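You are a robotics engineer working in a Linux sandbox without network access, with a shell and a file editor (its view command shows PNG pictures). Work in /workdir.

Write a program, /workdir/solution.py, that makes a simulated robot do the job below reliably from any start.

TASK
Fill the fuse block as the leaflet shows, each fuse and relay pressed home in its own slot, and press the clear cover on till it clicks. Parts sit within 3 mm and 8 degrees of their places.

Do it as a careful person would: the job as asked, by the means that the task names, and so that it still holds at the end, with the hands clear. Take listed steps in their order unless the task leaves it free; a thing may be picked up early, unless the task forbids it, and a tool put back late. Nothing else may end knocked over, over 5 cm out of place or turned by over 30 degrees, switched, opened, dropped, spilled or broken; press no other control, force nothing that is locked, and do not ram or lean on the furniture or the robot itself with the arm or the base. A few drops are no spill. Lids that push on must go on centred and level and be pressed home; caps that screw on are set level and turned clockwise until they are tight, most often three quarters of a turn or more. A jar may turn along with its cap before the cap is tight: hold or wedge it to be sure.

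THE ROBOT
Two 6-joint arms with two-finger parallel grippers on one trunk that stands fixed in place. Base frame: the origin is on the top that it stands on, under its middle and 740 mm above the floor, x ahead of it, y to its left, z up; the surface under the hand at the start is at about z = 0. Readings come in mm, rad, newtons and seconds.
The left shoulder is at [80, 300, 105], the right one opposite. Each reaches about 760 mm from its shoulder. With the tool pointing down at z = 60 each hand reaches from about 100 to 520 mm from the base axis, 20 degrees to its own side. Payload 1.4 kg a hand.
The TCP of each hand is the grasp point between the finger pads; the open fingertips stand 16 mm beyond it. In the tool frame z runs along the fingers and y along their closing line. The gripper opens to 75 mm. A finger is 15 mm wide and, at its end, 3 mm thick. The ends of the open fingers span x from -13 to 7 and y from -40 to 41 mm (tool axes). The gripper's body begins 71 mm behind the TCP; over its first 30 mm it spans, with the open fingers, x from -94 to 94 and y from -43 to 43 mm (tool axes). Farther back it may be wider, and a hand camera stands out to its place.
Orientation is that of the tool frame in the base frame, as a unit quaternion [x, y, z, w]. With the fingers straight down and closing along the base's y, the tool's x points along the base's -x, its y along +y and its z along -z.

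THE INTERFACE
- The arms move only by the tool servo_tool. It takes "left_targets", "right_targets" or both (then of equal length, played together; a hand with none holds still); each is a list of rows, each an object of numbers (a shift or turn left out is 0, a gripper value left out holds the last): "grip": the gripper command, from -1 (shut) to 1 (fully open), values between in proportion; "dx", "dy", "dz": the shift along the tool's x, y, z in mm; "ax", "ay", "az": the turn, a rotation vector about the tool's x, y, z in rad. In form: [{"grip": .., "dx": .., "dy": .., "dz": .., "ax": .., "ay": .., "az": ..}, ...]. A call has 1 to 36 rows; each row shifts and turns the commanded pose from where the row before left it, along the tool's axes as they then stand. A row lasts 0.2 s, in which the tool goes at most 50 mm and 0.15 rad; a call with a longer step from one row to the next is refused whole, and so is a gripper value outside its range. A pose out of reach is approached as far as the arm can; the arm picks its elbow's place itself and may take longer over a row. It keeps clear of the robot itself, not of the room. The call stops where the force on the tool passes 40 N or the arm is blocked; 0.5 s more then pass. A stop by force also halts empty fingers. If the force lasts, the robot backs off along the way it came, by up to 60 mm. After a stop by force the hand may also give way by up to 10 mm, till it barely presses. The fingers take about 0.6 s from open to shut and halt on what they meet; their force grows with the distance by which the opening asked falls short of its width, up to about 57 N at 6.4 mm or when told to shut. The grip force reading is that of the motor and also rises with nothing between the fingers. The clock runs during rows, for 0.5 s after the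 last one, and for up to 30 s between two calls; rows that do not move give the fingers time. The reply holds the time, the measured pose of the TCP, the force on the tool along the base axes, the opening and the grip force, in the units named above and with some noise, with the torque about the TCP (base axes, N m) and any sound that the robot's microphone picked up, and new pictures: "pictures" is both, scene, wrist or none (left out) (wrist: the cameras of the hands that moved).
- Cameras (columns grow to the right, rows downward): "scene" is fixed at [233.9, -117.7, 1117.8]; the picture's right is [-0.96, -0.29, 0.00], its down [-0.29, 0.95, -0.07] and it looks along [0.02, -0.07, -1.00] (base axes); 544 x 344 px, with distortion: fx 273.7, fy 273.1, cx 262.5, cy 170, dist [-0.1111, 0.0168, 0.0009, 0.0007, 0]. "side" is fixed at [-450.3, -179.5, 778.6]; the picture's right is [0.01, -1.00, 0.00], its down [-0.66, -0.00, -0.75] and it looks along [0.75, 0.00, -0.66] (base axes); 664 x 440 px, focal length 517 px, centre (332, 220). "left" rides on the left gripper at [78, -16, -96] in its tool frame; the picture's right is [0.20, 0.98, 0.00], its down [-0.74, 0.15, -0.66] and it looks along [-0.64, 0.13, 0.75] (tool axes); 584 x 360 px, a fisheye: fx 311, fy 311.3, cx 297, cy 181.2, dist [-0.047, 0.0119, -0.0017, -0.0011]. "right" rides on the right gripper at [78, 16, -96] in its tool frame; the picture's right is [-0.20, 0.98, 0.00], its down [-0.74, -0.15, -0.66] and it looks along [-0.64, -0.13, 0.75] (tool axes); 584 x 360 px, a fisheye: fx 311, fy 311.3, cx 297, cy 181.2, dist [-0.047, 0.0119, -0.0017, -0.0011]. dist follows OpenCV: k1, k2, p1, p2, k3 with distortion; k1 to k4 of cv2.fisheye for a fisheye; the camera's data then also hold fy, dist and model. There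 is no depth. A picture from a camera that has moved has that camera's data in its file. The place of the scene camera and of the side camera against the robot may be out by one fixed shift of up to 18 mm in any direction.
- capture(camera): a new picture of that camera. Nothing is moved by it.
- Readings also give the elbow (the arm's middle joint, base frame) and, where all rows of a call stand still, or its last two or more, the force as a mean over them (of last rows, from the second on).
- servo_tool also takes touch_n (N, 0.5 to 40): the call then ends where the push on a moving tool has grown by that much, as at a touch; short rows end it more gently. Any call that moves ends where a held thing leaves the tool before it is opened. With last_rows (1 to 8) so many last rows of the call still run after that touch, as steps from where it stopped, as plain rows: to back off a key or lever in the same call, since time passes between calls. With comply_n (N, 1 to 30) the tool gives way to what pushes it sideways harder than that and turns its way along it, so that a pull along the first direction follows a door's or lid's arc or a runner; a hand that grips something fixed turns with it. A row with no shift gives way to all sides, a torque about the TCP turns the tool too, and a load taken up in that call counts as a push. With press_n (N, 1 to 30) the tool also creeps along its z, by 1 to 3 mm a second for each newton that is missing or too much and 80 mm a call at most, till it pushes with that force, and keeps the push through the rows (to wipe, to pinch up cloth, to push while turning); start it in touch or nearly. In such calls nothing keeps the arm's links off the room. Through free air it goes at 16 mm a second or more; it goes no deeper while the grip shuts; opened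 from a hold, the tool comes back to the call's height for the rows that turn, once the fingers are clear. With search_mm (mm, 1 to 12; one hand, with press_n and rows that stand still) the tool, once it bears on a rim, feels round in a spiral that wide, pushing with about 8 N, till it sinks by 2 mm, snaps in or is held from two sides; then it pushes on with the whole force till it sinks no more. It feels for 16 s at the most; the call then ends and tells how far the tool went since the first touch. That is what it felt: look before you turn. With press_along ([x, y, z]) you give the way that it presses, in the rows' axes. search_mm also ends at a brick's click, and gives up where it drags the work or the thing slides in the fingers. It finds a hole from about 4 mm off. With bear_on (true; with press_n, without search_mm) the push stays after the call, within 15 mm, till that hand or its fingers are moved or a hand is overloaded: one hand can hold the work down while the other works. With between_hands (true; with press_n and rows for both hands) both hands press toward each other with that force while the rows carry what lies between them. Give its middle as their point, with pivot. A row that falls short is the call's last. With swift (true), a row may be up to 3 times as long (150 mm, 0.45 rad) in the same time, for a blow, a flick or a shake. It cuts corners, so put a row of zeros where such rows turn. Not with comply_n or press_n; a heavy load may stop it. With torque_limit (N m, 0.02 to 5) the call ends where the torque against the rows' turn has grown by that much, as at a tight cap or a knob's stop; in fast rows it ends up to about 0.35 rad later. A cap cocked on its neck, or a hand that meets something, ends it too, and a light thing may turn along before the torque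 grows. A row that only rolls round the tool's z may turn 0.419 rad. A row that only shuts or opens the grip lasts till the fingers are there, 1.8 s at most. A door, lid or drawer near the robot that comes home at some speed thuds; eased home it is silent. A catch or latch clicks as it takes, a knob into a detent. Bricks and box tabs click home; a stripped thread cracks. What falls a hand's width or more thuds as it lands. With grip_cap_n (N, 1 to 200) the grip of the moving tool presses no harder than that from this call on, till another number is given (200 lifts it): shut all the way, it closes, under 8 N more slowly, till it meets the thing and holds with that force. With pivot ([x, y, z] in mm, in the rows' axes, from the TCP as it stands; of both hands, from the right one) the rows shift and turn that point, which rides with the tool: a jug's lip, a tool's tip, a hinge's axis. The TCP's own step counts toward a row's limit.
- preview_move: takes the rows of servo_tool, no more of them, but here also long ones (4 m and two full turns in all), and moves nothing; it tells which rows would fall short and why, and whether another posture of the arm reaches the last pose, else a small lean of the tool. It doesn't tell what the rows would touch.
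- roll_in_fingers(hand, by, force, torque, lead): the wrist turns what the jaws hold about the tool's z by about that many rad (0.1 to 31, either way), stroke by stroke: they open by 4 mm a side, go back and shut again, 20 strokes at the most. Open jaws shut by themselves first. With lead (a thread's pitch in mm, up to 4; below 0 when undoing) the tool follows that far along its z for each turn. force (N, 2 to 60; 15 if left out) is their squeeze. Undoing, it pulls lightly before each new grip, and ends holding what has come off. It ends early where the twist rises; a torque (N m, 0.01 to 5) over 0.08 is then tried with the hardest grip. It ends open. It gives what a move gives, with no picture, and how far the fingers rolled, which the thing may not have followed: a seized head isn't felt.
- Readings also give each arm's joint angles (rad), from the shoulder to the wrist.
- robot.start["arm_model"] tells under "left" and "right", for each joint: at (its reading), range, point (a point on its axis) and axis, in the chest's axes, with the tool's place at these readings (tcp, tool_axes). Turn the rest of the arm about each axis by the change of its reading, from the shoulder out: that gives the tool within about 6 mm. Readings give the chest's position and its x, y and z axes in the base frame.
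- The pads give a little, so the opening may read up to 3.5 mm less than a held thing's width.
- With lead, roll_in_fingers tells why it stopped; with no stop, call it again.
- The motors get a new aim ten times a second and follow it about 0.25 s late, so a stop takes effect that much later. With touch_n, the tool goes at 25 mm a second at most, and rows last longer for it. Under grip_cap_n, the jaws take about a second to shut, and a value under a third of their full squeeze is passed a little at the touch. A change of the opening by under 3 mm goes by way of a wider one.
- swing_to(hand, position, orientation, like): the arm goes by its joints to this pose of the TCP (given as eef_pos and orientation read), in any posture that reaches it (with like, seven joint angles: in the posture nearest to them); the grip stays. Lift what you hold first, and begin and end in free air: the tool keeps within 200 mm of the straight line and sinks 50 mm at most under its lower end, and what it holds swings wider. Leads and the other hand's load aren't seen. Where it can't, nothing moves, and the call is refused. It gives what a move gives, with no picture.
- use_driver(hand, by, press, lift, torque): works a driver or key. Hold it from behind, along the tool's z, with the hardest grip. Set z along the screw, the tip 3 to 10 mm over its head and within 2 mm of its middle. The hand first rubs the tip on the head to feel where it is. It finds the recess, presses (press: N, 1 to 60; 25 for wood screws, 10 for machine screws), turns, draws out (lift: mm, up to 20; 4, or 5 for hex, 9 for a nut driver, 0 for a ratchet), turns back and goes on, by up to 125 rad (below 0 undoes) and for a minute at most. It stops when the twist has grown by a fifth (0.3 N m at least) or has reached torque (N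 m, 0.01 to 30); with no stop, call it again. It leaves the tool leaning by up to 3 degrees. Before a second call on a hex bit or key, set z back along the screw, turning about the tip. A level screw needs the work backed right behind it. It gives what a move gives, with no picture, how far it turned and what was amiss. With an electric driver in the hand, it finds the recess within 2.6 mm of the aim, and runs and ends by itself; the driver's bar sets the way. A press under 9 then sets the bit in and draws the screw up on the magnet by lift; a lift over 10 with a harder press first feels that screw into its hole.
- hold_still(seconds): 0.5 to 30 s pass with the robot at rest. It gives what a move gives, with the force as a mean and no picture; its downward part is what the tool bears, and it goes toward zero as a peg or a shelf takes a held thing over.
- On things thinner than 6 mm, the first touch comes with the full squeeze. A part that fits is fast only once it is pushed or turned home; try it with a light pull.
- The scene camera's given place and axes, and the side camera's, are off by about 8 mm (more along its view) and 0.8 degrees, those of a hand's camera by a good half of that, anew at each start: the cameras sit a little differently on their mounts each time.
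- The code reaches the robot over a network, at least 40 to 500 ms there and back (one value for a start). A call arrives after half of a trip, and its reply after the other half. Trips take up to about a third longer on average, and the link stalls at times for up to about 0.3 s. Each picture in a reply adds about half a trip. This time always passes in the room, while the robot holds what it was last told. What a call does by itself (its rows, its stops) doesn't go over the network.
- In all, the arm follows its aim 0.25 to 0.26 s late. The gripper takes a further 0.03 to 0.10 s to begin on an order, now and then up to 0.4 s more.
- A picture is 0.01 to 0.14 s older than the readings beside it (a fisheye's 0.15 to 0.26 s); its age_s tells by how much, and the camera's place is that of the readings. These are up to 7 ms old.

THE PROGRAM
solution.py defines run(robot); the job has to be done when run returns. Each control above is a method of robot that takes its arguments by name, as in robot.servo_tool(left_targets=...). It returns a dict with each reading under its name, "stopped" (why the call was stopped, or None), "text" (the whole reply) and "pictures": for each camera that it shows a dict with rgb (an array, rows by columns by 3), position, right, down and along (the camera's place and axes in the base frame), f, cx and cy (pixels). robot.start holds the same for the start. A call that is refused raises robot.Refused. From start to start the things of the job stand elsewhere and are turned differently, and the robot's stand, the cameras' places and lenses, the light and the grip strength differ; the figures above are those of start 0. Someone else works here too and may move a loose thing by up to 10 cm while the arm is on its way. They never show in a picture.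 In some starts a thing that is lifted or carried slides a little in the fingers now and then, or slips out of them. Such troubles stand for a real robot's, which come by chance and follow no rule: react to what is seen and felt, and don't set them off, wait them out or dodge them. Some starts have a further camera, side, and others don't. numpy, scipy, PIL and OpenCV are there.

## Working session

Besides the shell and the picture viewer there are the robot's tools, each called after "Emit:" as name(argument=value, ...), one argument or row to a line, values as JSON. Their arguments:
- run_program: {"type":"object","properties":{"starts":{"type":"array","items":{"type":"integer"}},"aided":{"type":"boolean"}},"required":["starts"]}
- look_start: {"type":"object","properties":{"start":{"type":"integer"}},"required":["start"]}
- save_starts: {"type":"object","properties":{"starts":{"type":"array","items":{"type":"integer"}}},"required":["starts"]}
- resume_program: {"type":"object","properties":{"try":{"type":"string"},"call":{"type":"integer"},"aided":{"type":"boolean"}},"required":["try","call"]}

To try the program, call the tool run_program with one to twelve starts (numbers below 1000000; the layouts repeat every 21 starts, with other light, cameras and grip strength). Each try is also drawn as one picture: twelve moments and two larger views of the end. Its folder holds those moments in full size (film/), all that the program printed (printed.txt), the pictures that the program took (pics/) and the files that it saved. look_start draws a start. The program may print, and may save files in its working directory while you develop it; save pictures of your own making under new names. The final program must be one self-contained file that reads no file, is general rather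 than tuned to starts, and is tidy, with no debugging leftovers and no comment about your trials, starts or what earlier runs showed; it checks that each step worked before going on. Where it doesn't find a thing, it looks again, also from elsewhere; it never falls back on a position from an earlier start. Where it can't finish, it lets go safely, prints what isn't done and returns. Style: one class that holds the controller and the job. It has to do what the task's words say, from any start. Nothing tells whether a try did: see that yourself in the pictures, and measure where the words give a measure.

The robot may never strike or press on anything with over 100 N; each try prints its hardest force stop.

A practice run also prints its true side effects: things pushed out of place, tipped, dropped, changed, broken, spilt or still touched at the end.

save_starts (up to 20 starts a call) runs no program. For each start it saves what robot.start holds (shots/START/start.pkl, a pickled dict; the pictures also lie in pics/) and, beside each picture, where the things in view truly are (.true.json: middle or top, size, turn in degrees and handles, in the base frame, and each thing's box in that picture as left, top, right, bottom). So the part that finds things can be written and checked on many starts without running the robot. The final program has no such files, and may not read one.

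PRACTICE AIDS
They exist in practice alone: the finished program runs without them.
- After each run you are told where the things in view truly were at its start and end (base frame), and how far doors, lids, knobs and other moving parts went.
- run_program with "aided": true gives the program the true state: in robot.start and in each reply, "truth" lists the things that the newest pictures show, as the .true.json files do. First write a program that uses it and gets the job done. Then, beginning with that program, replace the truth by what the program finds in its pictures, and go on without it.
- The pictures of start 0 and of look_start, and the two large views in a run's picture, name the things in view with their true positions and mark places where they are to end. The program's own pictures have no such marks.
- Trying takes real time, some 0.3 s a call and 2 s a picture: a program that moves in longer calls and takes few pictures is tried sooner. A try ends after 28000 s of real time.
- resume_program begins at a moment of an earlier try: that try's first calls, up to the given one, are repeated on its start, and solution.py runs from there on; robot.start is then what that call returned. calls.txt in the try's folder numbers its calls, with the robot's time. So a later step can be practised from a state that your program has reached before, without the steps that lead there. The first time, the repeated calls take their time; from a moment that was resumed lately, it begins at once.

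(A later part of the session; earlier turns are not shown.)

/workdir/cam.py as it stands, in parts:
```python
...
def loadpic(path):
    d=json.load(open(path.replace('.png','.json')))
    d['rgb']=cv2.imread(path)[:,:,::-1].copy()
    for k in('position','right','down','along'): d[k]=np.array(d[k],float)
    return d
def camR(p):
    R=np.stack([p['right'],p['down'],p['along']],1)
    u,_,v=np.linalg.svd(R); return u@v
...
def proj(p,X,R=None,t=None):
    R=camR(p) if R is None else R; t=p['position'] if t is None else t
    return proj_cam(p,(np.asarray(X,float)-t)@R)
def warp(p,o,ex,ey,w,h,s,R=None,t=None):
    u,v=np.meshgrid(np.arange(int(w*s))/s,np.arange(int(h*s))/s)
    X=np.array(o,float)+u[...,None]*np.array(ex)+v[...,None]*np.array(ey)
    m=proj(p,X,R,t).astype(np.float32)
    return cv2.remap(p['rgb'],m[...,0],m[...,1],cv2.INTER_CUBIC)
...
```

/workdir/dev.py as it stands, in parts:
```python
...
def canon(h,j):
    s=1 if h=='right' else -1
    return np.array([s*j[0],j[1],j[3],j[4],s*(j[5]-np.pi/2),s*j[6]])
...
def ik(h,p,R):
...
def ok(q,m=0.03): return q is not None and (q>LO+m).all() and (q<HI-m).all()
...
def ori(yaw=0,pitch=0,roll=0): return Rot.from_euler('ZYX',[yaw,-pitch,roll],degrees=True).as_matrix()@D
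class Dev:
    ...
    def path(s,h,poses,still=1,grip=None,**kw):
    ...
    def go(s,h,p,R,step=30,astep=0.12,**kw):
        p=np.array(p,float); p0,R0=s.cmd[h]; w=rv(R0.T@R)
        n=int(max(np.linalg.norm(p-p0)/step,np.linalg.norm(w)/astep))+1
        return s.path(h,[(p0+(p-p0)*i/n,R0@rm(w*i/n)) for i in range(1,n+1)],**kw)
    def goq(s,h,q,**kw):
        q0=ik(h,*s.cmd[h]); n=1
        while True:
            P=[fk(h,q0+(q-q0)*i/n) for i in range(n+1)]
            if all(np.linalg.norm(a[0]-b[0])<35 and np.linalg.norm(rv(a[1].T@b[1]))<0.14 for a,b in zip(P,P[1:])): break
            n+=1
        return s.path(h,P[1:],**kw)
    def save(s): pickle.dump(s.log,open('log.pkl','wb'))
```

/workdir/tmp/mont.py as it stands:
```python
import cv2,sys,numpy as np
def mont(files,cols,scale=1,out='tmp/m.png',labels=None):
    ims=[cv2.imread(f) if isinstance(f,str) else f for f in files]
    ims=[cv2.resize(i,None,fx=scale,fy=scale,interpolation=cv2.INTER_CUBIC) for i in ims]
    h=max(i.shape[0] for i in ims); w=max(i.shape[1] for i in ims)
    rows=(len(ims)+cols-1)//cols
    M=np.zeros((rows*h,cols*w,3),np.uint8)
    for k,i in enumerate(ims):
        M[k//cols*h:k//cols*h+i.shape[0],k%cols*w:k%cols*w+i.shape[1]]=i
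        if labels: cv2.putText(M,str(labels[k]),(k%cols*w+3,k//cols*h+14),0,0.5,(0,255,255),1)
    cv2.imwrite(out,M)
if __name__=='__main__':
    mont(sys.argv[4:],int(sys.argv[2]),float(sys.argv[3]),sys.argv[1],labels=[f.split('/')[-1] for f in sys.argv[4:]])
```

Emit:
run_program(
  starts=[1,3],
  aided=true,
)

```text
start 1: the program ran to its end; ended at 138 s after 55 calls; force stops 0; side effects: none; picture: runs/005_start1/film.png
truly, at the start (base frame, mm): red small fuse middle [188.0, 159.0, 10.0], turned 19.0 degrees; blue small fuse middle [136.0, -272.0, 10.0], turned 159.0 degrees; yellow small fuse middle [341.0, 185.0, 10.0], turned 144.0 degrees; blue small fuse middle [155.0, -121.0, 10.0], turned 144.0 degrees; red small fuse middle [132.0, 28.0, 10.0], turned 9.0 degrees; green maxi fuse middle [104.0, -107.0, 5.0], turned 39.0 degrees; orange maxi fuse middle [377.0, 120.0, 5.0], turned 39.0 degrees; green maxi fuse middle [403.0, -4.0, 5.0], turned 134.0 degrees; white cube relay middle [310.0, -540.0, 19.0], turned 36.0 degrees; grey cube relay middle [381.0, -116.0, 19.0], turned -143.0 degrees; grey cube relay middle [373.0, -306.0, 19.0], turned 18.0 degrees; clear fuse cover middle [436.0, -454.0, 33.0], turned -104.0 degrees; relay holder middle [215.0, -440.0, 9.0], turned -90.0 degrees; fuse holder middle [255.0, 100.0, 9.0], turned -90.0 degrees; leaflet middle [565.0, -78.0, 133.0], turned -91.0 degrees
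truly, at the end (base frame, mm): red small fuse middle [188.0, 159.0, 10.0], turned 19.0 degrees; blue small fuse middle [136.0, -272.0, 10.0], turned 159.0 degrees; yellow small fuse middle [341.0, 185.0, 10.0], turned 144.0 degrees; blue small fuse middle [155.0, -121.0, 10.0], turned 144.0 degrees; red small fuse middle [132.0, 28.0, 10.0], turned 9.0 degrees; green maxi fuse middle [104.0, -107.0, 5.0], turned 39.0 degrees; orange maxi fuse middle [377.0, 120.0, 5.0], turned 39.0 degrees; green maxi fuse middle [403.0, -4.0, 5.0], turned 134.0 degrees; white cube relay middle [310.0, -540.0, 19.0], turned 36.0 degrees; grey cube relay middle [381.0, -116.0, 19.0], turned -143.0 degrees; grey cube relay middle [373.0, -306.0, 19.0], turned 18.0 degrees; clear fuse cover middle [436.0, -454.0, 33.0], turned -104.0 degrees; relay holder middle [215.0, -440.0, 9.0], turned -90.0 degrees; fuse holder middle [255.0, 100.0, 9.0], turned -90.0 degrees; leaflet middle [565.0, -78.0, 133.0], turned -91.0 degrees
1.08 -0.32  2.01  1.23  0.46  1.48] [-0.14  0.13  0.17 -0.13 -0.29 -0.16] [-0.2, -0.3, -1.1]
21 [ 0.94 -0.33  1.94  1.32  0.28  0.99] [-0.01  0.13  0.37 -0.34  0.06  0.23] [-1.0, -0.3, -1.0]
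22 [ 0.47 -0.23  2.    1.23 -0.14 -0.06] [ 0.22 -0.61  0.    0.27  0.42  0.23] [-0.6, 0.8, -0.1]
23 [ 0.61 -0.65  2.01  1.4  -0.07  0.11] [ 0.39  0.38  0.09 -0.48  0.21  0.37] [1.8, -0.3, -0.7]
24 [ 1.26 -0.5   2.18  1.19  0.48  1.03] [-0.86 -0.12 -0.38 -0.16 -0.48 -1.01] [0.5, -0.6, 1.2]
25 [ 0.63 -0.08  1.94  1.24 -0.06 -0.88] [ 0.26 -0.55  0.38 -0.22  0.27  0.25] [-3.1, -0.7, -1.3]
26 [ 0.89 -0.56  2.23  1.21  0.45  1.16] [-0.55  0.4  -0.26 -0.03 -0.28 -0.56] [1.9, 0.9, 0.7]
27 [ 0.42 -0.01  1.84  1.23 -0.13  0.69] [ 0.06 -0.12 -0.2   0.25  0.38 -0.  ] [-1.4, 0.9, 0.8]
28 [ 0.28 -0.41  2.21  1.15 -0.3  -0.61] [ 0.23  0.32 -0.26  0.25  0.15  0.42] [1.0, 0.9, 0.8]
29 [0.94 0.07 1.79 1.41 0.35 1.05] [-0.22 -0.17  0.27  0.01 -0.33 -0.19] [0.2, -3.3, -1.7]
30 [ 0.45 -0.39  1.97  1.4  -0.13 -1.22] [ 0.36  0.3  -0.69  0.43  0.24  0.41] [0.9, 0.4, 0.1]
31 [ 0.45 -0.61  2.25  1.04 -0.    1.39] [-0.67  0.18 -0.28  0.51 -0.51 -1.01] [0.1, 0.6, 1.1]
32 [ 0.41 -0.    1.83  1.28 -0.33 -0.76] [-0.16 -0.29  0.1   0.21  0.08 -0.19] [-1.7, 0.1, -1.0]
33 [ 0.61 -0.21  2.02  1.18  0.17  1.43] [-0.32  0.23 -0.36  0.31 -0.43 -0.39] [1.7, 0.0, 0.7]
34 [ 0.93 -0.24  2.08  1.25  0.36  0.52] [-0.26  0.03 -0.22  0.02 -0.29  0.44] [1.5, 0.7, 0.4]
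35 [ 0.54 -0.04  1.9   1.2   0.1   0.77] [ 0.07 -0.23  0.29  0.13  0.13 -0.34] [-1.6, -0.3, -0.9]
36 [ 0.02 -0.17  1.91  1.34 -0.29  0.81] [ 0.36  0.34 -0.27 -0.17  0.39  0.02] [0.6, 0.5, 1.5]
37 [ 0.31 -0.02  1.84  1.37  0.    1.05] [-0.39 -0.56  0.25 -0.07 -0.22 -0.28] [-2.4, -1.5, -1.5]
38 [ 0.66 -0.03  1.88  1.15 -0.06 -0.37] [-0.03  0.28 -0.4   0.45  0.11  0.4 ] [0.9, 0.5, 0.0]
39 [ 0.09 -0.32  2.06  1.25 -0.49 -0.48] [ 0.29  0.53 -0.36 -0.48  0.18  0.2 ] [2.1, 0.9, 0.6]
40 [ 0.24 -0.18  2.05  1.2  -0.25 -0.02] [-0.04 -0.37 -0.01  0.41 -0.29 -0.17] [-1.0, -1.6, -0.3]
41 [ 0.71  0.12  1.76  1.3  -0.12  0.07] [-0.32 -0.3  -0.11 -0.02 -0.21 -0.22] [-2.1, -2.3, -1.4]
42 [ 0.16 -0.    1.92  1.34 -0.5   0.3 ] [ 0.02  0.2  -0.41 -0.09  0.33 -0.21] [2.0, 0.9, 0.9]
43 [ 0.66 -0.13  1.9   1.26 -0.06 -1.07] [-0.32  0.41  0.14  0.29 -0.32  0.11] [0.1, -0.9, -0.3]
44 [ 0.76 -0.7   2.39  0.9   0.12  1.32] [-0.46  0.01 -0.27  0.33 -0.4  -0.61] [0.4, -0.2, 1.0]
1 75.1 0.1
0.6 59.7 0.0
0.2 44.9 0.0
-0.2 29.8 0.0
-0.6 15.0 0.1
-0.85 6.0 0.1
-1 0.0 45.5
1 75.0 0.1

start 3: the program ran to its end; ended at 156 s after 55 calls; force stops 0; side effects: none; picture: runs/005_start3/film.png
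truly, at the start (base frame, mm): red small fuse middle [295.0, 46.0, 10.0], turned -110.0 degrees; blue small fuse middle [527.0, -206.0, 3.0], turned -143.0 degrees; yellow small fuse middle [76.0, -56.0, 3.0], turned -126.0 degrees; blue small fuse middle [231.0, 11.0, 10.0], turned -14.0 degrees; red small fuse middle [308.0, -39.0, 10.0], turned 87.0 degrees; green maxi fuse middle [413.0, -87.0, 5.0], turned 131.0 degrees; orange maxi fuse middle [349.0, -16.0, 5.0], turned 138.0 degrees; green maxi fuse middle [105.0, -63.0, 5.0], turned -52.0 degrees; white cube relay middle [562.0, -270.0, 19.0], turned 59.0 degrees; grey cube relay middle [472.0, -140.0, 19.0], turned -11.0 degrees; grey cube relay middle [349.0, -376.0, 19.0], turned 20.0 degrees; clear fuse cover middle [691.0, -374.0, 33.0], turned -27.0 degrees; relay holder middle [534.0, -442.0, 9.0], turned -45.0 degrees; fuse holder middle [180.0, -32.0, 9.0], turned -45.0 degrees; leaflet middle [548.0, 1.0, 133.0], turned -47.0 degrees
truly, at the end (base frame, mm): red small fuse middle [295.0, 46.0, 10.0], turned -110.0 degrees; blue small fuse middle [527.0, -206.0, 3.0], turned -143.0 degrees; yellow small fuse middle [76.0, -56.0, 3.0], turned -126.0 degrees; blue small fuse middle [231.0, 11.0, 10.0], turned -14.0 degrees; red small fuse middle [308.0, -39.0, 10.0], turned 87.0 degrees; green maxi fuse middle [413.0, -87.0, 5.0], turned 131.0 degrees; orange maxi fuse middle [349.0, -16.0, 5.0], turned 138.0 degrees; green maxi fuse middle [105.0, -63.0, 5.0], turned -52.0 degrees; white cube relay middle [562.0, -270.0, 19.0], turned 59.0 degrees; grey cube relay middle [472.0, -140.0, 19.0], turned -11.0 degrees; grey cube relay middle [349.0, -376.0, 19.0], turned 20.0 degrees; clear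 fuse cover middle [691.0, -374.0, 33.0], turned -27.0 degrees; fuse holder middle [180.0, -32.0, 9.0], turned -45.0 degrees; relay holder middle [534.0, -442.0, 9.0], turned -45.0 degrees; leaflet middle [548.0, 1.0, 133.0], turned -47.0 degrees
-2.8, 1.0, -0.9]
20 [ 0.64 -0.27  1.99  1.03  0.32  1.03] [-0.05  0.62 -0.42  0.13 -0.06 -0.14] [1.4, 0.1, 1.2]
21 [ 0.55 -0.32  2.21  0.86  0.51  1.37] [ 0.3   0.42 -0.37  0.31 -0.03 -0.03] [-0.2, 0.7, 0.5]
22 [ 0.46 -0.18  1.84  1.17  0.15  0.51] [ 0.19  0.02  0.33 -0.17  0.46  0.29] [-1.4, -0.8, -1.4]
23 [ 0.13  0.18  1.6   1.28 -0.18 -0.4 ] [ 0.2  -0.23  0.39 -0.24  0.42  0.33] [-2.2, 0.6, -1.9]
24 [ 0.06 -0.32  1.84  1.32 -0.26 -0.42] [ 0.15  0.77 -0.8  -0.06  0.38  0.22] [1.2, 0.7, 1.7]
25 [ 0.52 -0.55  2.23  0.94  0.18  0.31] [-0.43  0.37 -0.13 -0.03 -0.2  -0.3 ] [1.6, 0.3, 1.1]
26 [ 0.33  0.26  1.57  1.29 -0.07 -1.18] [ 0.4  -0.05  0.12 -0.02  0.25  0.58] [-3.6, 0.2, -1.4]
27 [ 0.3  -0.21  2.04  0.85  0.23  0.56] [ 0.27  0.56 -0.42  0.38 -0.14  0.03] [1.2, 0.0, 0.6]
28 [ 0.2   0.28  1.5   1.3  -0.15  0.46] [ 0.23 -0.37  0.65 -0.51  0.31  0.5 ] [-0.8, -0.5, -1.3]
29 [-0.02  0.17  1.69  1.18 -0.35 -0.92] [ 0.14  0.54  0.02 -0.24  0.37  0.49] [3.7, 1.1, 1.0]
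30 [0.52 0.16 1.69 1.26 0.37 0.6 ] [-0.21  0.34  0.13 -0.61 -0.53 -0.32] [1.5, -0.4, 1.1]
31 [ 0.12  0.01  1.64  1.37 -0.17 -1.55] [ 0.16  0.31  0.24 -0.37  0.22  0.39] [0.2, 0.4, -1.8]
32 [ 0.12 -0.22  2.03  0.9  -0.15  1.09] [ 0.35  0.46 -0.43  0.41  0.19  0.1 ] [2.0, -0.5, 0.9]
33 [ 0.19  0.33  1.45  1.41 -0.33 -0.99] [-0.09 -0.41  0.61 -0.48  0.13  0.4 ] [-2.4, -0.4, -1.0]
34 [0.6  0.1  1.67 1.29 0.52 1.73] [-0.12  0.44 -0.25  0.17 -0.49 -0.11] [2.8, 1.3, 1.4]
35 [0.28 0.06 1.78 1.11 0.11 1.1 ] [ 0.3  -0.23  0.21  0.14  0.44  0.24] [1.8, 1.1, 0.4]
36 [ 0.67 -0.29  2.02  1.15  0.48  1.33] [-0.25  0.81 -0.98  0.15 -0.46 -0.26] [1.7, -0.9, 2.2]
37 [ 0.38 -0.    1.88  1.03  0.28 -0.05] [ 0.42 -0.28  0.55  0.27  0.38  0.36] [-2.3, -1.3, -1.8]
38 [0.28 0.27 1.55 1.21 0.07 0.51] [ 0.   -0.26  0.31 -0.27  0.29 -0.33] [-3.0, -0.2, -0.5]
39 [-0.05  0.36  1.32  1.42 -0.3   0.72] [ 0.22 -0.46  0.38 -0.32  0.48 -0.03] [-2.9, 0.2, -1.5]
40 [ 0.39  0.18  1.65  1.19 -0.09 -0.64] [-0.16  0.29 -0.15  0.12 -0.19  0.29] [1.9, 0.1, 0.7]
41 [-0.07  0.11  1.67  1.29 -0.51 -0.66] [ 0.2   0.12  0.13 -0.67  0.38  0.44] [1.9, -0.2, 0.6]
42 [ 0.26 -0.59  2.22  0.91  0.12  0.59] [-0.31  0.15  0.01 -0.08 -0.32 -0.21] [2.3, -0.3, 1.7]
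43 [ 0.01  0.36  1.46  1.3  -0.26 -0.25] [ 0.27 -0.58  0.89 -0.55  0.25  0.38] [-3.0, 1.0, -1.5]
44 [ 0.45 -0.02  1.65  1.4   0.19 -0.78] [-0.03  0.15  0.15 -0.47 -0.29  0.35] [1.7, 0.9, 0.1]
1 74.9 0.0
0.6 59.9 0.0
0.2 44.7 0.0
-0.2 30.0 0.1
-0.6 15.2 0.0
-0.85 6.1 0.0
-1 0.0 44.5
1 74.7 0.0
```

```bash
cd /workdir; python3 - <<'E'
import sys; sys.path[:0]=['/workdir','/workdir/tmp']
from mont import mont
import pickle
L=pickle.load(open('runs/005_start3/log.pkl','rb'))
P=[l['reply']['pictures']['right']['rgb'][:,:,::-1] for l in L if 'right' in l['reply']['pictures']]
ks=[1,2,3,4,5,6,45,47,51]
mont([P[k] for k in ks],3,1,labels=ks)
E
```

```text
(no output)
```

View /workdir/tmp/m.png

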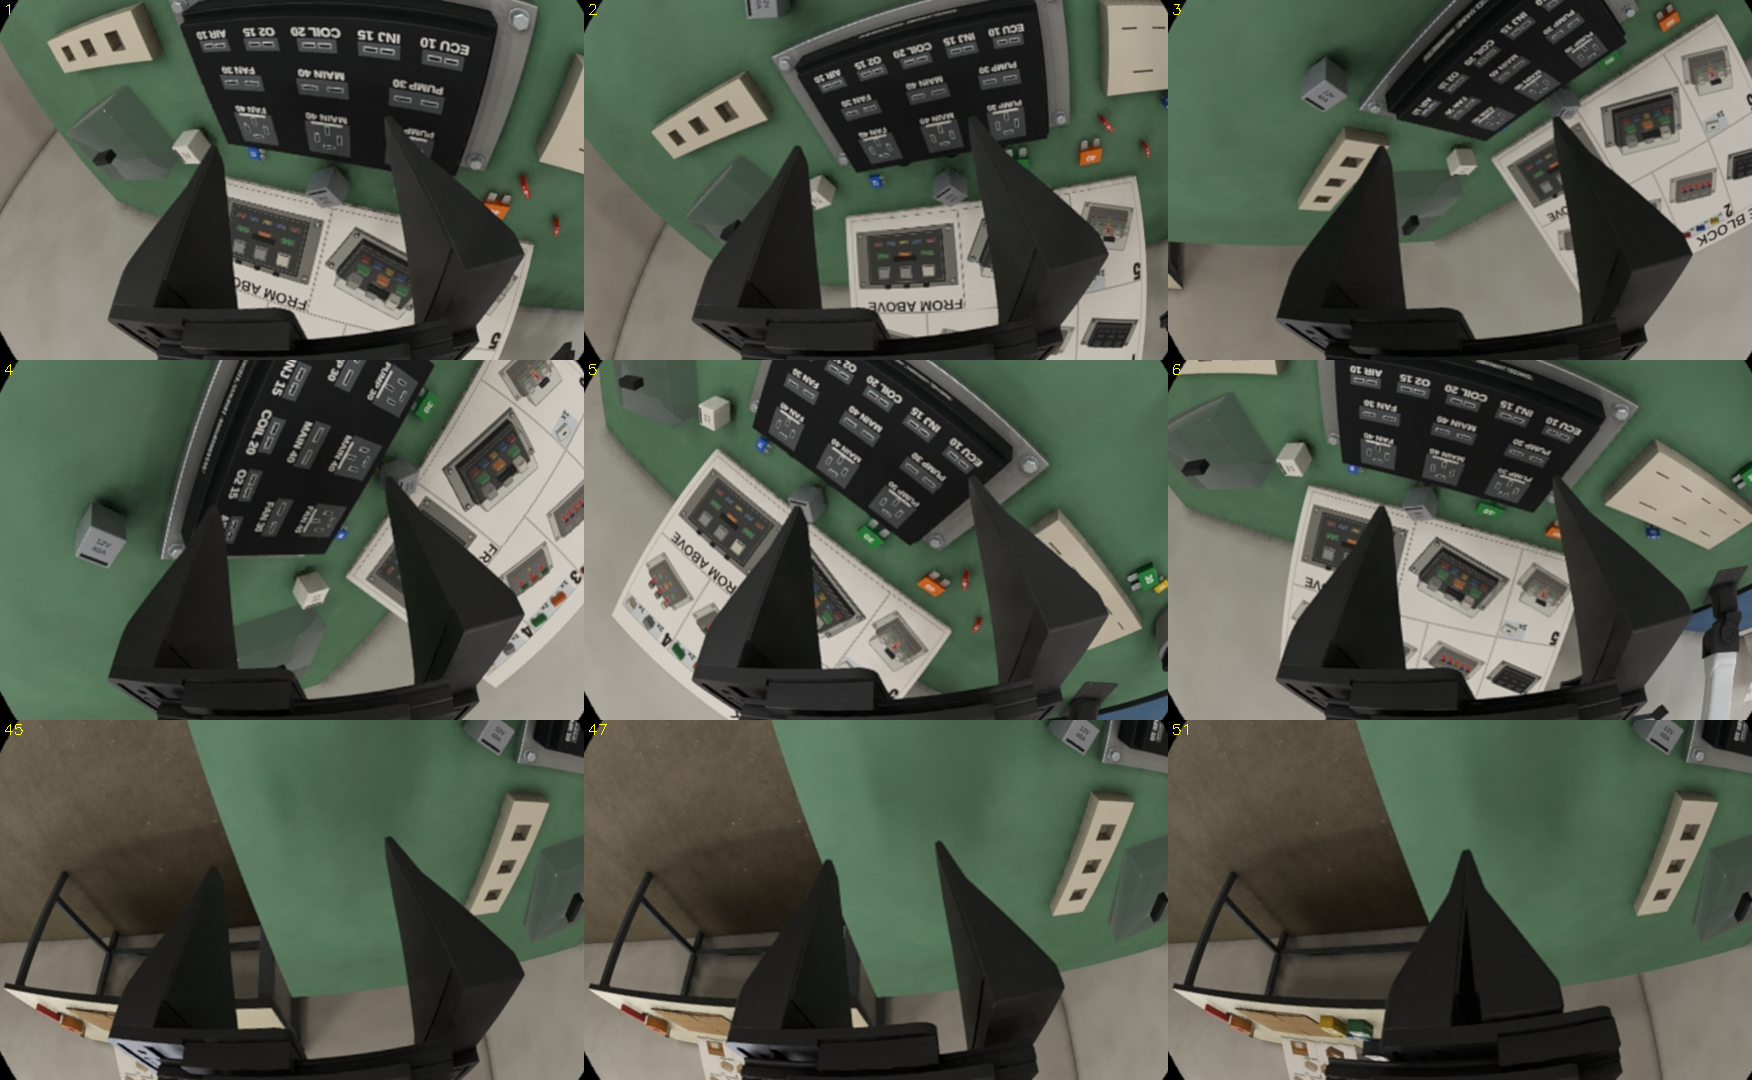

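```bash
cd /workdir; cat > tmp/rect.py <<'E'
import sys; sys.path[:0]=['/workdir','/workdir/tmp']
from mont import mont
from cam import *
L=pickle.load(open('runs/005_start1/log.pkl','rb'))
P=[l['reply']['pictures']['right'] for l in L if 'right' in l['reply']['pictures']]
ex=np.array([0,-1,0.]);ey=np.array([1,0,0.]); B=np.array([255,-170,45.])
ks=list(range(1,21))
mont([warp(P[k],B-ex*140+ey*100,ex,-ey,280,200,1.25)[:,:,::-1] for k in ks],5,1,labels=ks)
E
python3 tmp/rect.py
```

```text
(no output)
```

View /workdir/tmp/m.png

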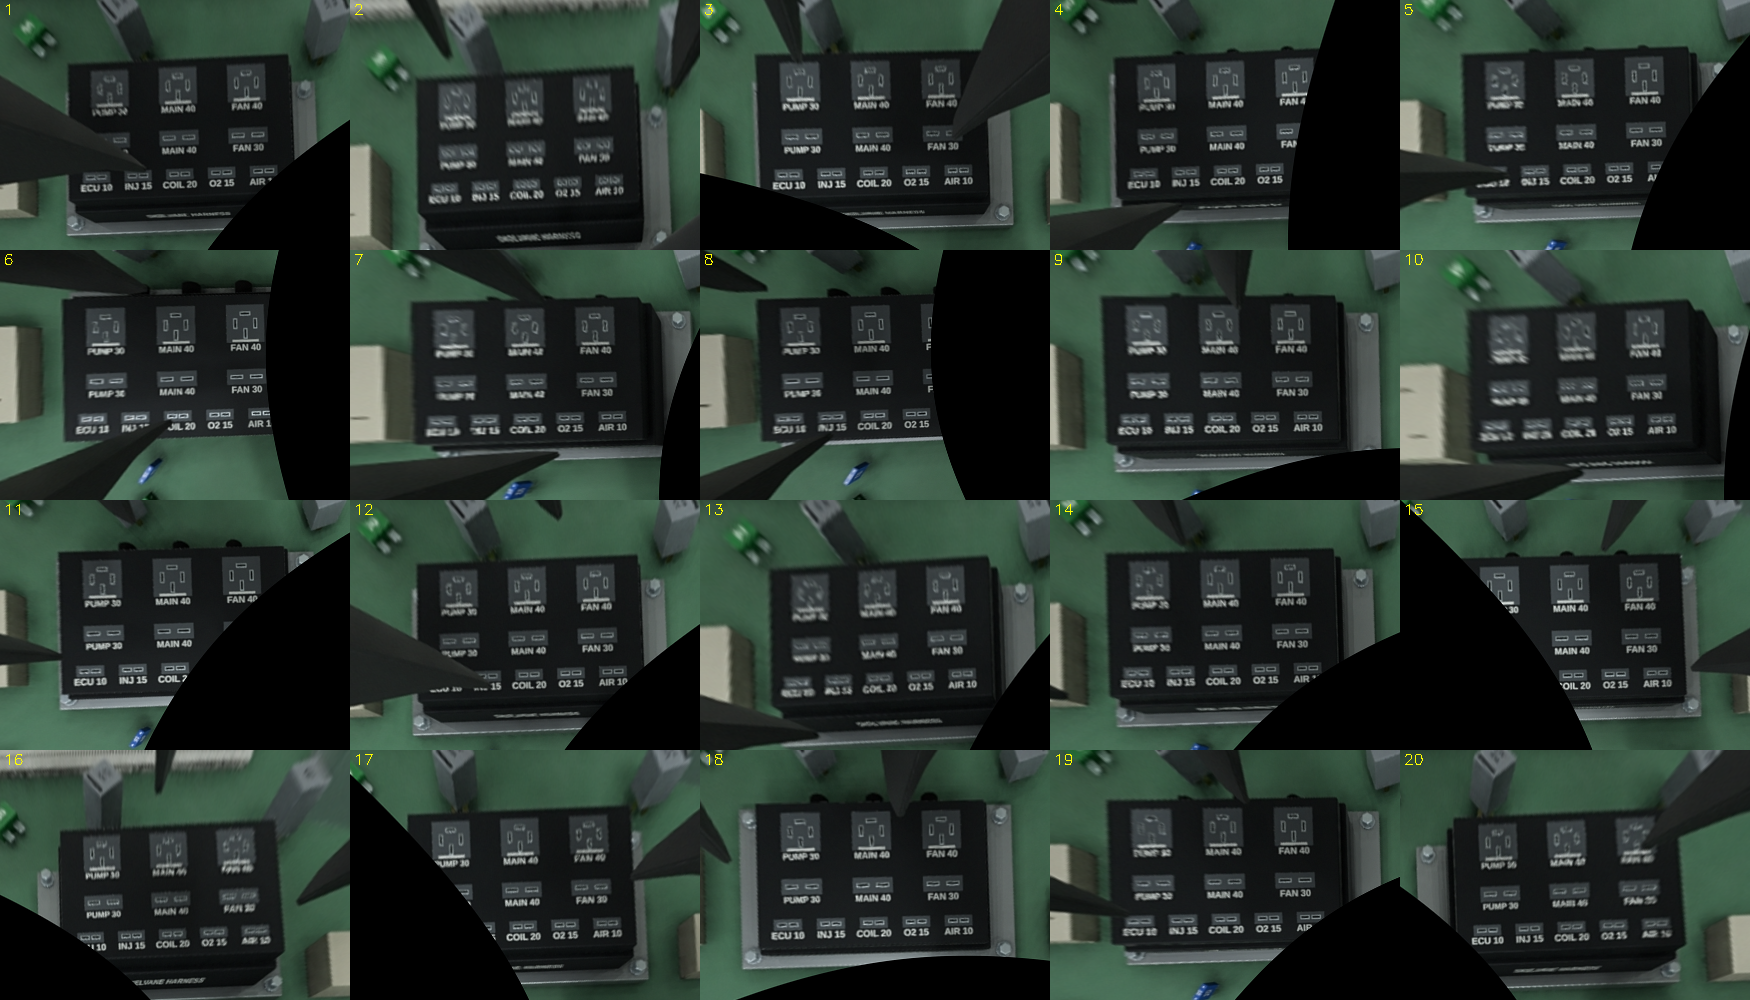

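```bash
cd /workdir; cat > tmp/ba.py <<'E'
import sys; sys.path[:0]=['/workdir','/workdir/tmp']
from mont import mont
from cam import *; from dev import *
from scipy.optimize import least_squares
V=[]
for run,B,yaw in(('005_start1',[255,-170,45.],-90),('005_start3',[371,-223,45.],-45)):
    L=pickle.load(open(f'runs/{run}/log.pkl','rb'))
    RB=Rz(np.radians(yaw))
    for l in L:
        if l['kind']=='move' and 'right' in l['reply']['pictures']:
            p=l['reply']['pictures']['right']
            V.append(dict(p=p,run=run,R=RB.T@camR(p),t=RB.T@(p['position']-B),l=l))
    V=V[:-8]
S=3; W,H=240,170
u,v=np.meshgrid((np.arange(W*S)+.5)/S-W/2,H/2-(np.arange(H*S)+.5)/S); G=np.stack([u,v,0*u],-1)
def fingermask(p):
    m=np.ones(p['rgb'].shape[:2],np.uint8)
    for poly in([(205,135),(228,140),(245,300),(100,330),(115,260)],[(372,110),(400,110),(530,245),(490,360),(395,360)],[(100,295),(490,310),(490,360),(100,360)]):
        cv2.fillPoly(m,[np.array(poly)],0)
    return m
def rect(w):
    m=proj(w['p'],G,w['R'],w['t']).astype(np.float32)
    g=cv2.cvtColor(w['p']['rgb'],cv2.COLOR_RGB2GRAY).astype(np.float32)
    return cv2.remap(g,m[...,0],m[...,1],cv2.INTER_CUBIC),cv2.remap(fingermask(w['p']),m[...,0],m[...,1],cv2.INTER_NEAREST)
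def px(x,y): return (x+W/2)*S-.5,(H/2-y)*S-.5
T,_=rect(V[17])
C=np.array([(x,y) for x in(-56,0,56) for y in(35,18,-8,-18)]+[(x,y) for x in(-70,-35,0,35,70) for y in(-43,)],float)
def patch(T,c,hx=15,hy=10):
    x,y=px(*c); return cv2.getRectSubPix(T,(int(2*hx*S)+1,int(2*hy*S)+1),(x,y))
def match(w,rad):
    I,M=rect(w); obs=[]
    for k,c in enumerate(C):
        a=patch(T,c); b=patch(I,c,15+rad,10+rad)
        r=cv2.matchTemplate(b,a,cv2.TM_CCOEFF_NORMED); _,mx,_,(i,j)=cv2.minMaxLoc(r)
        if mx<0.6 or not(0<i<r.shape[1]-1 and 0<j<r.shape[0]-1): continue
        di=(r[j,i-1]-r[j,i+1])/(2*(r[j,i-1]-2*r[j,i]+r[j,i+1])); dj=(r[j-1,i]-r[j+1,i])/(2*(r[j-1,i]-2*r[j,i]+r[j+1,i]))
        d=np.array([i+di-rad*S,-(j+dj-rad*S)])/S
        if patch(M.astype(np.float32),c+d).min()<0.9: continue
        obs.append((k,proj(w['p'],np.r_[c+d,0],w['R'],w['t'])))
    return obs
def pnp(w,obs,X):
    k=[o[0] for o in obs]; uv=np.array([o[1] for o in obs])
    f=lambda x:np.r_[(proj(w['p'],X[k],rm(x[:3])@w['R'],w['t']+x[3:])-uv).ravel(),x[:3]*1,x[3:]*0.005]
    r=least_squares(f,np.zeros(6),loss='cauchy',f_scale=1.0); w['R']=rm(r.x[:3])@w['R']; w['t']=w['t']+r.x[3:]
    return np.median(np.abs(r.fun[:-6]))
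for w in V:
    I,M=rect(w); I[M==0]=30
    r=cv2.matchTemplate(cv2.GaussianBlur(I,(0,0),4),cv2.GaussianBlur(T,(0,0),4)[30*S:-30*S,35*S:-35*S],cv2.TM_CCOEFF_NORMED); _,mx,_,(i,j)=cv2.minMaxLoc(r)
    w['t']=w['t']-np.array([i/S-35,-(j/S-30),0])
X=np.c_[C,0*C[:,0]]
for it,rad in enumerate((8,4,2,2,2,2)):
    for w in V:
        w['obs']=match(w,rad); w['e']=pnp(w,w['obs'],X) if len(w['obs'])>=4 else 9
    good=[w for w in V if len(w['obs'])>=8 and w['e']<0.5]
    print(it,len(good),np.median([w['e'] for w in good]))
    if it>=2:
        def f(x):
            Xn=X+np.c_[x[:2*len(C)].reshape(-1,2),0*C[:,0]]; o=[x[:2*len(C)]*0.01]
            for n,w in enumerate(good):
                y=x[2*len(C)+6*n:][:6]
                o.append((proj(w['p'],Xn[[k for k,_ in w['obs']]],rm(y[:3]/200)@w['R'],w['t']+y[3:])-[u for _,u in w['obs']]).ravel())
            return np.concatenate(o)
        r=least_squares(f,np.zeros(2*len(C)+6*len(good)),loss='cauchy',f_scale=0.3,max_nfev=8)
        for n,w in enumerate(good):
            y=r.x[2*len(C)+6*n:][:6]; w['R']=rm(y[:3]/200)@w['R']; w['t']=w['t']+y[3:]
        print(np.abs(r.x[:2*len(C)]).max(),np.median(np.abs(r.fun)))
        A=0;N=1e-9
        for w in good:
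            I,M=rect(w); d=G-w['t']; n=np.linalg.norm(d,axis=-1); wt=M*(np.abs(d[...,2])/n*(150/n)**2)**3
            A=A+I*wt; N=N+wt
        T=(A/N).astype(np.float32)
for w in V: w['good']=len(w['obs'])>=8 and w['e']<0.5
pickle.dump((V,T,C),open('tmp/ba.pkl','wb'))
cv2.imwrite('tmp/m.png',cv2.resize(np.clip(T*1.5,0,255)[20*S:-20*S,20*S:-20*S],None,fx=2.5,fy=2.5,interpolation=cv2.INTER_CUBIC))
E
time python3 tmp/ba.py
```

```text
0 88 0.07981978462548511
1 88 0.06990930399519257
2 88 0.06815783941028641
0.5600744037647524 0.025118342089029966
3 88 0.02400552201005013
0.06899649749151052 0.023588936866318022
4 88 0.02393670600172726
0.03652358252446135 0.02355564205024052
5 88 0.02395840360464163
0.04803437001778257 0.023381399695701077[ WARN:0@58.883] global loadsave.cpp:1063 imwrite_ Unsupported depth image for selected encoder is fallbacked to CV_8U.

real	0m59.027s
user	1m4.640s
sys	0m2.976s
```

View /workdir/tmp/m.png

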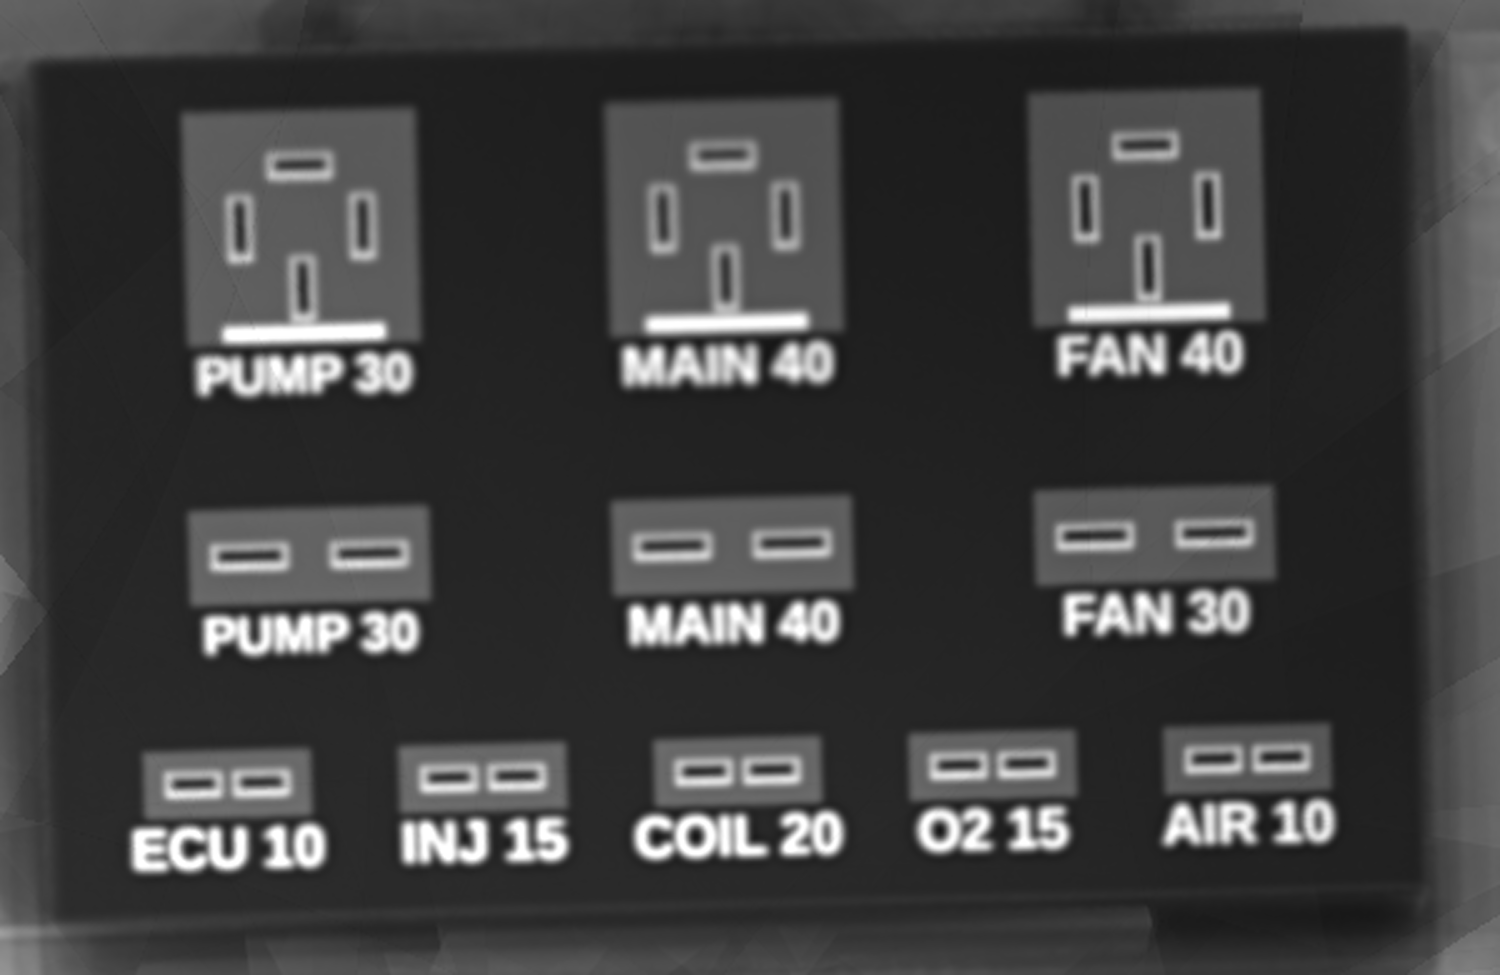

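```bash
cd /workdir; cat > tmp/kin.py <<'E'
import sys; sys.path[:0]=['/workdir','/workdir/tmp']
from cam import *; from dev import *
from scipy.optimize import least_squares
V,T,C=pickle.load(open('tmp/ba.pkl','rb'))
h='right'
for w in V:
    r=w['l']['reply']; q=canon(h,r[h+'_joint angles']); p,R=fk(h,q); w['q']=q
    w['mR']=R.T@camR(w['p']); w['mt']=R.T@(w['p']['position']-p); w['dp']=np.array(r[h+'_eef_pos'])-p
np.set_printoptions(precision=4)
for run in('005_start1','005_start3'):
    W=[w for w in V if w['run']==run]
    mR=Rot.from_matrix([w['mR'] for w in W]).mean().as_matrix(); mt=np.mean([w['mt'] for w in W],0)
    print(mR.T,mt,np.std([w['mt'] for w in W],0),np.mean([w['dp'] for w in W],0),np.std([w['dp'] for w in W],0))
    for w in W:
        R=camR(w['p'])@mR.T; p=w['p']['position']-R@mt; w['q']=ik(h,p,R); w['mR0']=mR; w['mt0']=mt
np.set_printoptions(precision=2)
def torques(q):
    p,R,F=fk(h,q,True); P=[f[0] for f in F]
    M=[(1,1.3,(P[1]+P[2])/2),(2,1.0,(P[2]+P[3])/2),(3,0.4,(P[3]+P[4])/2),(4,0.35,P[4]+R[:,2]*20),(5,0.6,p+R@[-35,0,-90])]
    return np.array([sum(F[j][1]@np.cross((c-F[j][0])/1000,[0,0,-9.81*m]) for k,m,c in M if k>=j) for j in range(6)])
for i,w in enumerate(V):
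    w['tau']=torques(w['q']); w['dir']=np.sign(w['q']-V[i-1]['q']); w['lag']=ik(h,*w['l']['cmd'])-w['q']
def fit(W,terms,B0,verbose=True):
    names=[('B',6),('s',1),('cam',6),('off',6)]+[(t,6) for t in terms]
    def un(x):
        o={};i=0
        for n,k in names: o[n]=x[i:i+k]; i+=k
        return o
    def f(x):
        o=un(x); RB=rm(np.radians(o['B'][:3]))@Rz(np.radians(B0[3])); tB=B0[:3]+o['B'][3:]; res=[]
        for w in W:
            dq=o['off'].copy()
            for t in terms:
                dq=dq+o[t]*{'flex':w['tau'],'play':np.tanh(w['tau']/0.05),'dir':w['dir'],'lag':np.degrees(w['lag']),'gain':w['q'],'sin':np.sin(w['q']),'cos':np.cos(w['q'])}[t]
            p,R=fk(h,w['q']+np.radians(dq))
            Rc=R@rm(np.radians(o['cam'][:3]))@w['mR0']; tc=p+R@(w['mt0']+o['cam'][3:])
            Ro=RB@w['R']; to=RB@w['t']*(1+o['s'][0]/100)+tB
            res.append(np.r_[np.degrees(rv(Ro@Rc.T))*3,to-tc])
        return np.r_[np.concatenate(res),x*0.02,o['B'][:2]*10]
    r=least_squares(f,np.zeros(sum(k for _,k in names))); e=r.fun[:6*len(W)].reshape(-1,6)
    print(terms,'rms deg',e[:,:3].std(0)/3,'mm',e[:,3:].std(0))
    if verbose:
        for k,v in un(r.x).items(): print('   ',k,v)
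    return e
if __name__=='__main__':
  for run,B0 in(('005_start1',[255,-170,45.,-90]),('005_start3',[371,-223,45.,-45])):
    W=[w for w in V if w['run']==run]; B0=np.array(B0)
    for terms in([],['flex'],['flex','play'],['flex','dir'],['flex','gain'],['flex','play','dir'],['flex','play','dir','gain']):
        fit(W,terms,B0,len(terms) in(0,3))
E
time python3 tmp/kin.py
```

```text
[[-0.2016  0.9795  0.0001]
 [-0.7388 -0.1521 -0.6565]
 [-0.643  -0.1324  0.7543]] [ 78.2167  16.1126 -96.5139] [0.1645 0.1851 0.1763] [ 0.002  -0.0145  0.0514] [0.2162 0.1938 0.2297]
[[-0.2023  0.9793  0.0002]
 [-0.739  -0.1525 -0.6562]
 [-0.6426 -0.1329  0.7546]] [ 78.2722  16.2435 -96.5166] [0.1948 0.205  0.2197] [-0.0322 -0.002   0.0284] [0.2261 0.2143 0.2764]
[] rms deg [0.13 0.15 0.13] mm [0.38 0.34 0.28]
    B [ 0.09  0.01 -0.5   1.49  0.8   3.48]
    s [3.03]
    cam [-0.26 -0.25 -0.    0.7   1.1  -6.4 ]
    off [ 1.25 -0.45 -0.56  0.6   1.34  2.15]
['flex'] rms deg [0.09 0.12 0.12] mm [0.33 0.32 0.3 ]
['flex', 'play'] rms deg [0.07 0.1  0.11] mm [0.31 0.31 0.25]
['flex', 'dir'] rms deg [0.09 0.11 0.05] mm [0.27 0.18 0.28]
['flex', 'gain'] rms deg [0.08 0.08 0.11] mm [0.33 0.31 0.27]
['flex', 'play', 'dir'] rms deg [0.07 0.09 0.05] mm [0.25 0.17 0.23]
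    B [ 0.03  0.07 -0.52  1.21  0.6   0.64]
    s [2.85]
    cam [-0.27 -0.3   0.01  0.6   1.09 -5.94]
    off [ 1.25 -0.64 -0.26  0.02  1.33  2.17]
    flex [-0.    0.04  0.12  0.07 -0.21 -0.77]
    play [ 0.    0.11 -0.26  0.13  0.09  0.1 ]
    dir [-0.13 -0.01 -0.01 -0.   -0.07 -0.03]
['flex', 'play', 'dir', 'gain'] rms deg [0.06 0.08 0.05] mm [0.22 0.17 0.23]
[] rms deg [0.09 0.09 0.13] mm [0.4  0.49 0.26]
    B [ 0.04 -0.07 -1.21  6.24  1.65  0.59]
    s [3.18]
    cam [-0.   -0.35  0.82 -3.64 -0.39 -2.17]
    off [ 0.62 -0.35 -0.01 -0.4   1.31  0.99]
['flex'] rms deg [0.07 0.07 0.13] mm [0.35 0.47 0.22]
['flex', 'play'] rms deg [0.07 0.06 0.13] mm [0.35 0.47 0.21]
['flex', 'dir'] rms deg [0.07 0.06 0.06] mm [0.29 0.29 0.22]
['flex', 'gain'] rms deg [0.07 0.07 0.11] mm [0.32 0.45 0.21]
['flex', 'play', 'dir'] rms deg [0.06 0.06 0.06] mm [0.29 0.28 0.21]
    B [ 0.01  0.02 -1.2   6.25  1.66 -1.27]
    s [3.01]
    cam [-0.03 -0.38  0.81 -3.79 -0.42 -1.41]
    off [ 0.59 -0.19 -0.17 -0.71  1.32  1.  ]
    flex [ 0.    0.03  0.11  0.19  0.14 -7.23]
    play [ 0.   -0.19 -0.17  0.07  0.07  0.37]
    dir [-0.13 -0.02 -0.01 -0.   -0.02 -0.02]
['flex', 'play', 'dir', 'gain'] rms deg [0.06 0.06 0.06] mm [0.28 0.28 0.2 ]
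real	0m20.232s
user	0m30.655s
sys	0m0.080s
```

```bash
cd /workdir
cat > solution.py <<'E'
import sys; sys.path.insert(0,'/workdir')
from dev import *
def run(robot):
    d=Dev(robot); h='right'; out=open('out.txt','w')
    d.go(h,[300,-200,140],ori(0,0))
    q0=ik(h,*d.cmd[h])
    for step in [0,0,0.6,0.2,0.2,0.2,0.1,0.1,0,0,-0.2,-0.2,-0.2,-0.2,-0.2,-0.2,-0.2,0,0,1.0,0,-1.0,0.7,-0.6,0.5,-0.4,0.3,-0.2,0.1]:
        q=ik(h,*d.cmd[h])+np.radians(step)*np.array([1,1,1,-1,1,1])
        r=d.goq(h,q,still=0); print(step,r['t'],np.degrees(q-q0),np.degrees(d.q(h)-q0),np.degrees(d.q(h)-q),r['right_ft_force'],file=out)
    d.go(h,[290,-40,130],ori(30,0))
    cam=np.array([78,-16,-96.]); along=np.array([-0.64,0.13,0.75])
    best=None
    rng=np.random.default_rng(0); T=np.array([290,-30,185.])
    for i in range(20000):
        R=ori(rng.uniform(-180,180),rng.uniform(-60,80),rng.uniform(-70,70))
        v=R@(along+[0.3,0,0.25]); v/=np.linalg.norm(v); p=T-v*290-R@cam
        q=ik('left',p,R)
        if ok(q,0.1) and p[2]>120 and p[0]<380:
            c=np.linalg.norm(v-[0.2,-1,0])+0.1*abs(q[5])
            if best is None or c<best[0]: best=(c,q,p,v)
    print(best,file=out)
    d.goq('left',best[1],pictures='wrist',still=2)
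    for yaw,g in((30,1),(-15,1),(-60,1),(75,1),(120,1),(120,-0.6),(20,-0.6),(-60,-0.6)):
        d.go(h,[290,-40,130],ori(yaw,0),grip=g,still=3)
        r=robot.capture(camera='left'); d.log.append(dict(kind='cap',reply=r))
    print(r.keys(),r['text'],file=out)
    d.save()
E
```

```text
(no output)
```

Emit:
run_program(
  starts=[1],
  aided=true,
)

```text
start 1: the program ran to its end; ended at 60 s after 48 calls; force stops 0; side effects: none; picture: runs/006_start1/film.png
truly, at the start (base frame, mm): red small fuse middle [188.0, 159.0, 10.0], turned 19.0 degrees; blue small fuse middle [136.0, -272.0, 10.0], turned 159.0 degrees; yellow small fuse middle [341.0, 185.0, 10.0], turned 144.0 degrees; blue small fuse middle [155.0, -121.0, 10.0], turned 144.0 degrees; red small fuse middle [132.0, 28.0, 10.0], turned 9.0 degrees; green maxi fuse middle [104.0, -107.0, 5.0], turned 39.0 degrees; orange maxi fuse middle [377.0, 120.0, 5.0], turned 39.0 degrees; green maxi fuse middle [403.0, -4.0, 5.0], turned 134.0 degrees; white cube relay middle [310.0, -540.0, 19.0], turned 36.0 degrees; grey cube relay middle [381.0, -116.0, 19.0], turned -143.0 degrees; grey cube relay middle [373.0, -306.0, 19.0], turned 18.0 degrees; clear fuse cover middle [436.0, -454.0, 33.0], turned -104.0 degrees; relay holder middle [215.0, -440.0, 9.0], turned -90.0 degrees; fuse holder middle [255.0, 100.0, 9.0], turned -90.0 degrees; leaflet middle [565.0, -78.0, 133.0], turned -91.0 degrees
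truly, at the end (base frame, mm): red small fuse middle [188.0, 159.0, 10.0], turned 19.0 degrees; blue small fuse middle [136.0, -272.0, 10.0], turned 159.0 degrees; yellow small fuse middle [341.0, 185.0, 10.0], turned 144.0 degrees; blue small fuse middle [155.0, -121.0, 10.0], turned 144.0 degrees; red small fuse middle [132.0, 28.0, 10.0], turned 9.0 degrees; green maxi fuse middle [104.0, -107.0, 5.0], turned 39.0 degrees; orange maxi fuse middle [377.0, 120.0, 5.0], turned 39.0 degrees; green maxi fuse middle [403.0, -4.0, 5.0], turned 134.0 degrees; white cube relay middle [310.0, -540.0, 19.0], turned 36.0 degrees; grey cube relay middle [381.0, -116.0, 19.0], turned -143.0 degrees; grey cube relay middle [373.0, -306.0, 19.0], turned 18.0 degrees; clear fuse cover middle [436.0, -454.0, 33.0], turned -104.0 degrees; fuse holder middle [255.0, 100.0, 9.0], turned -90.0 degrees; leaflet middle [565.0, -78.0, 133.0], turned -91.0 degrees; relay holder middle [215.0, -440.0, 9.0], turned -90.0 degrees
```

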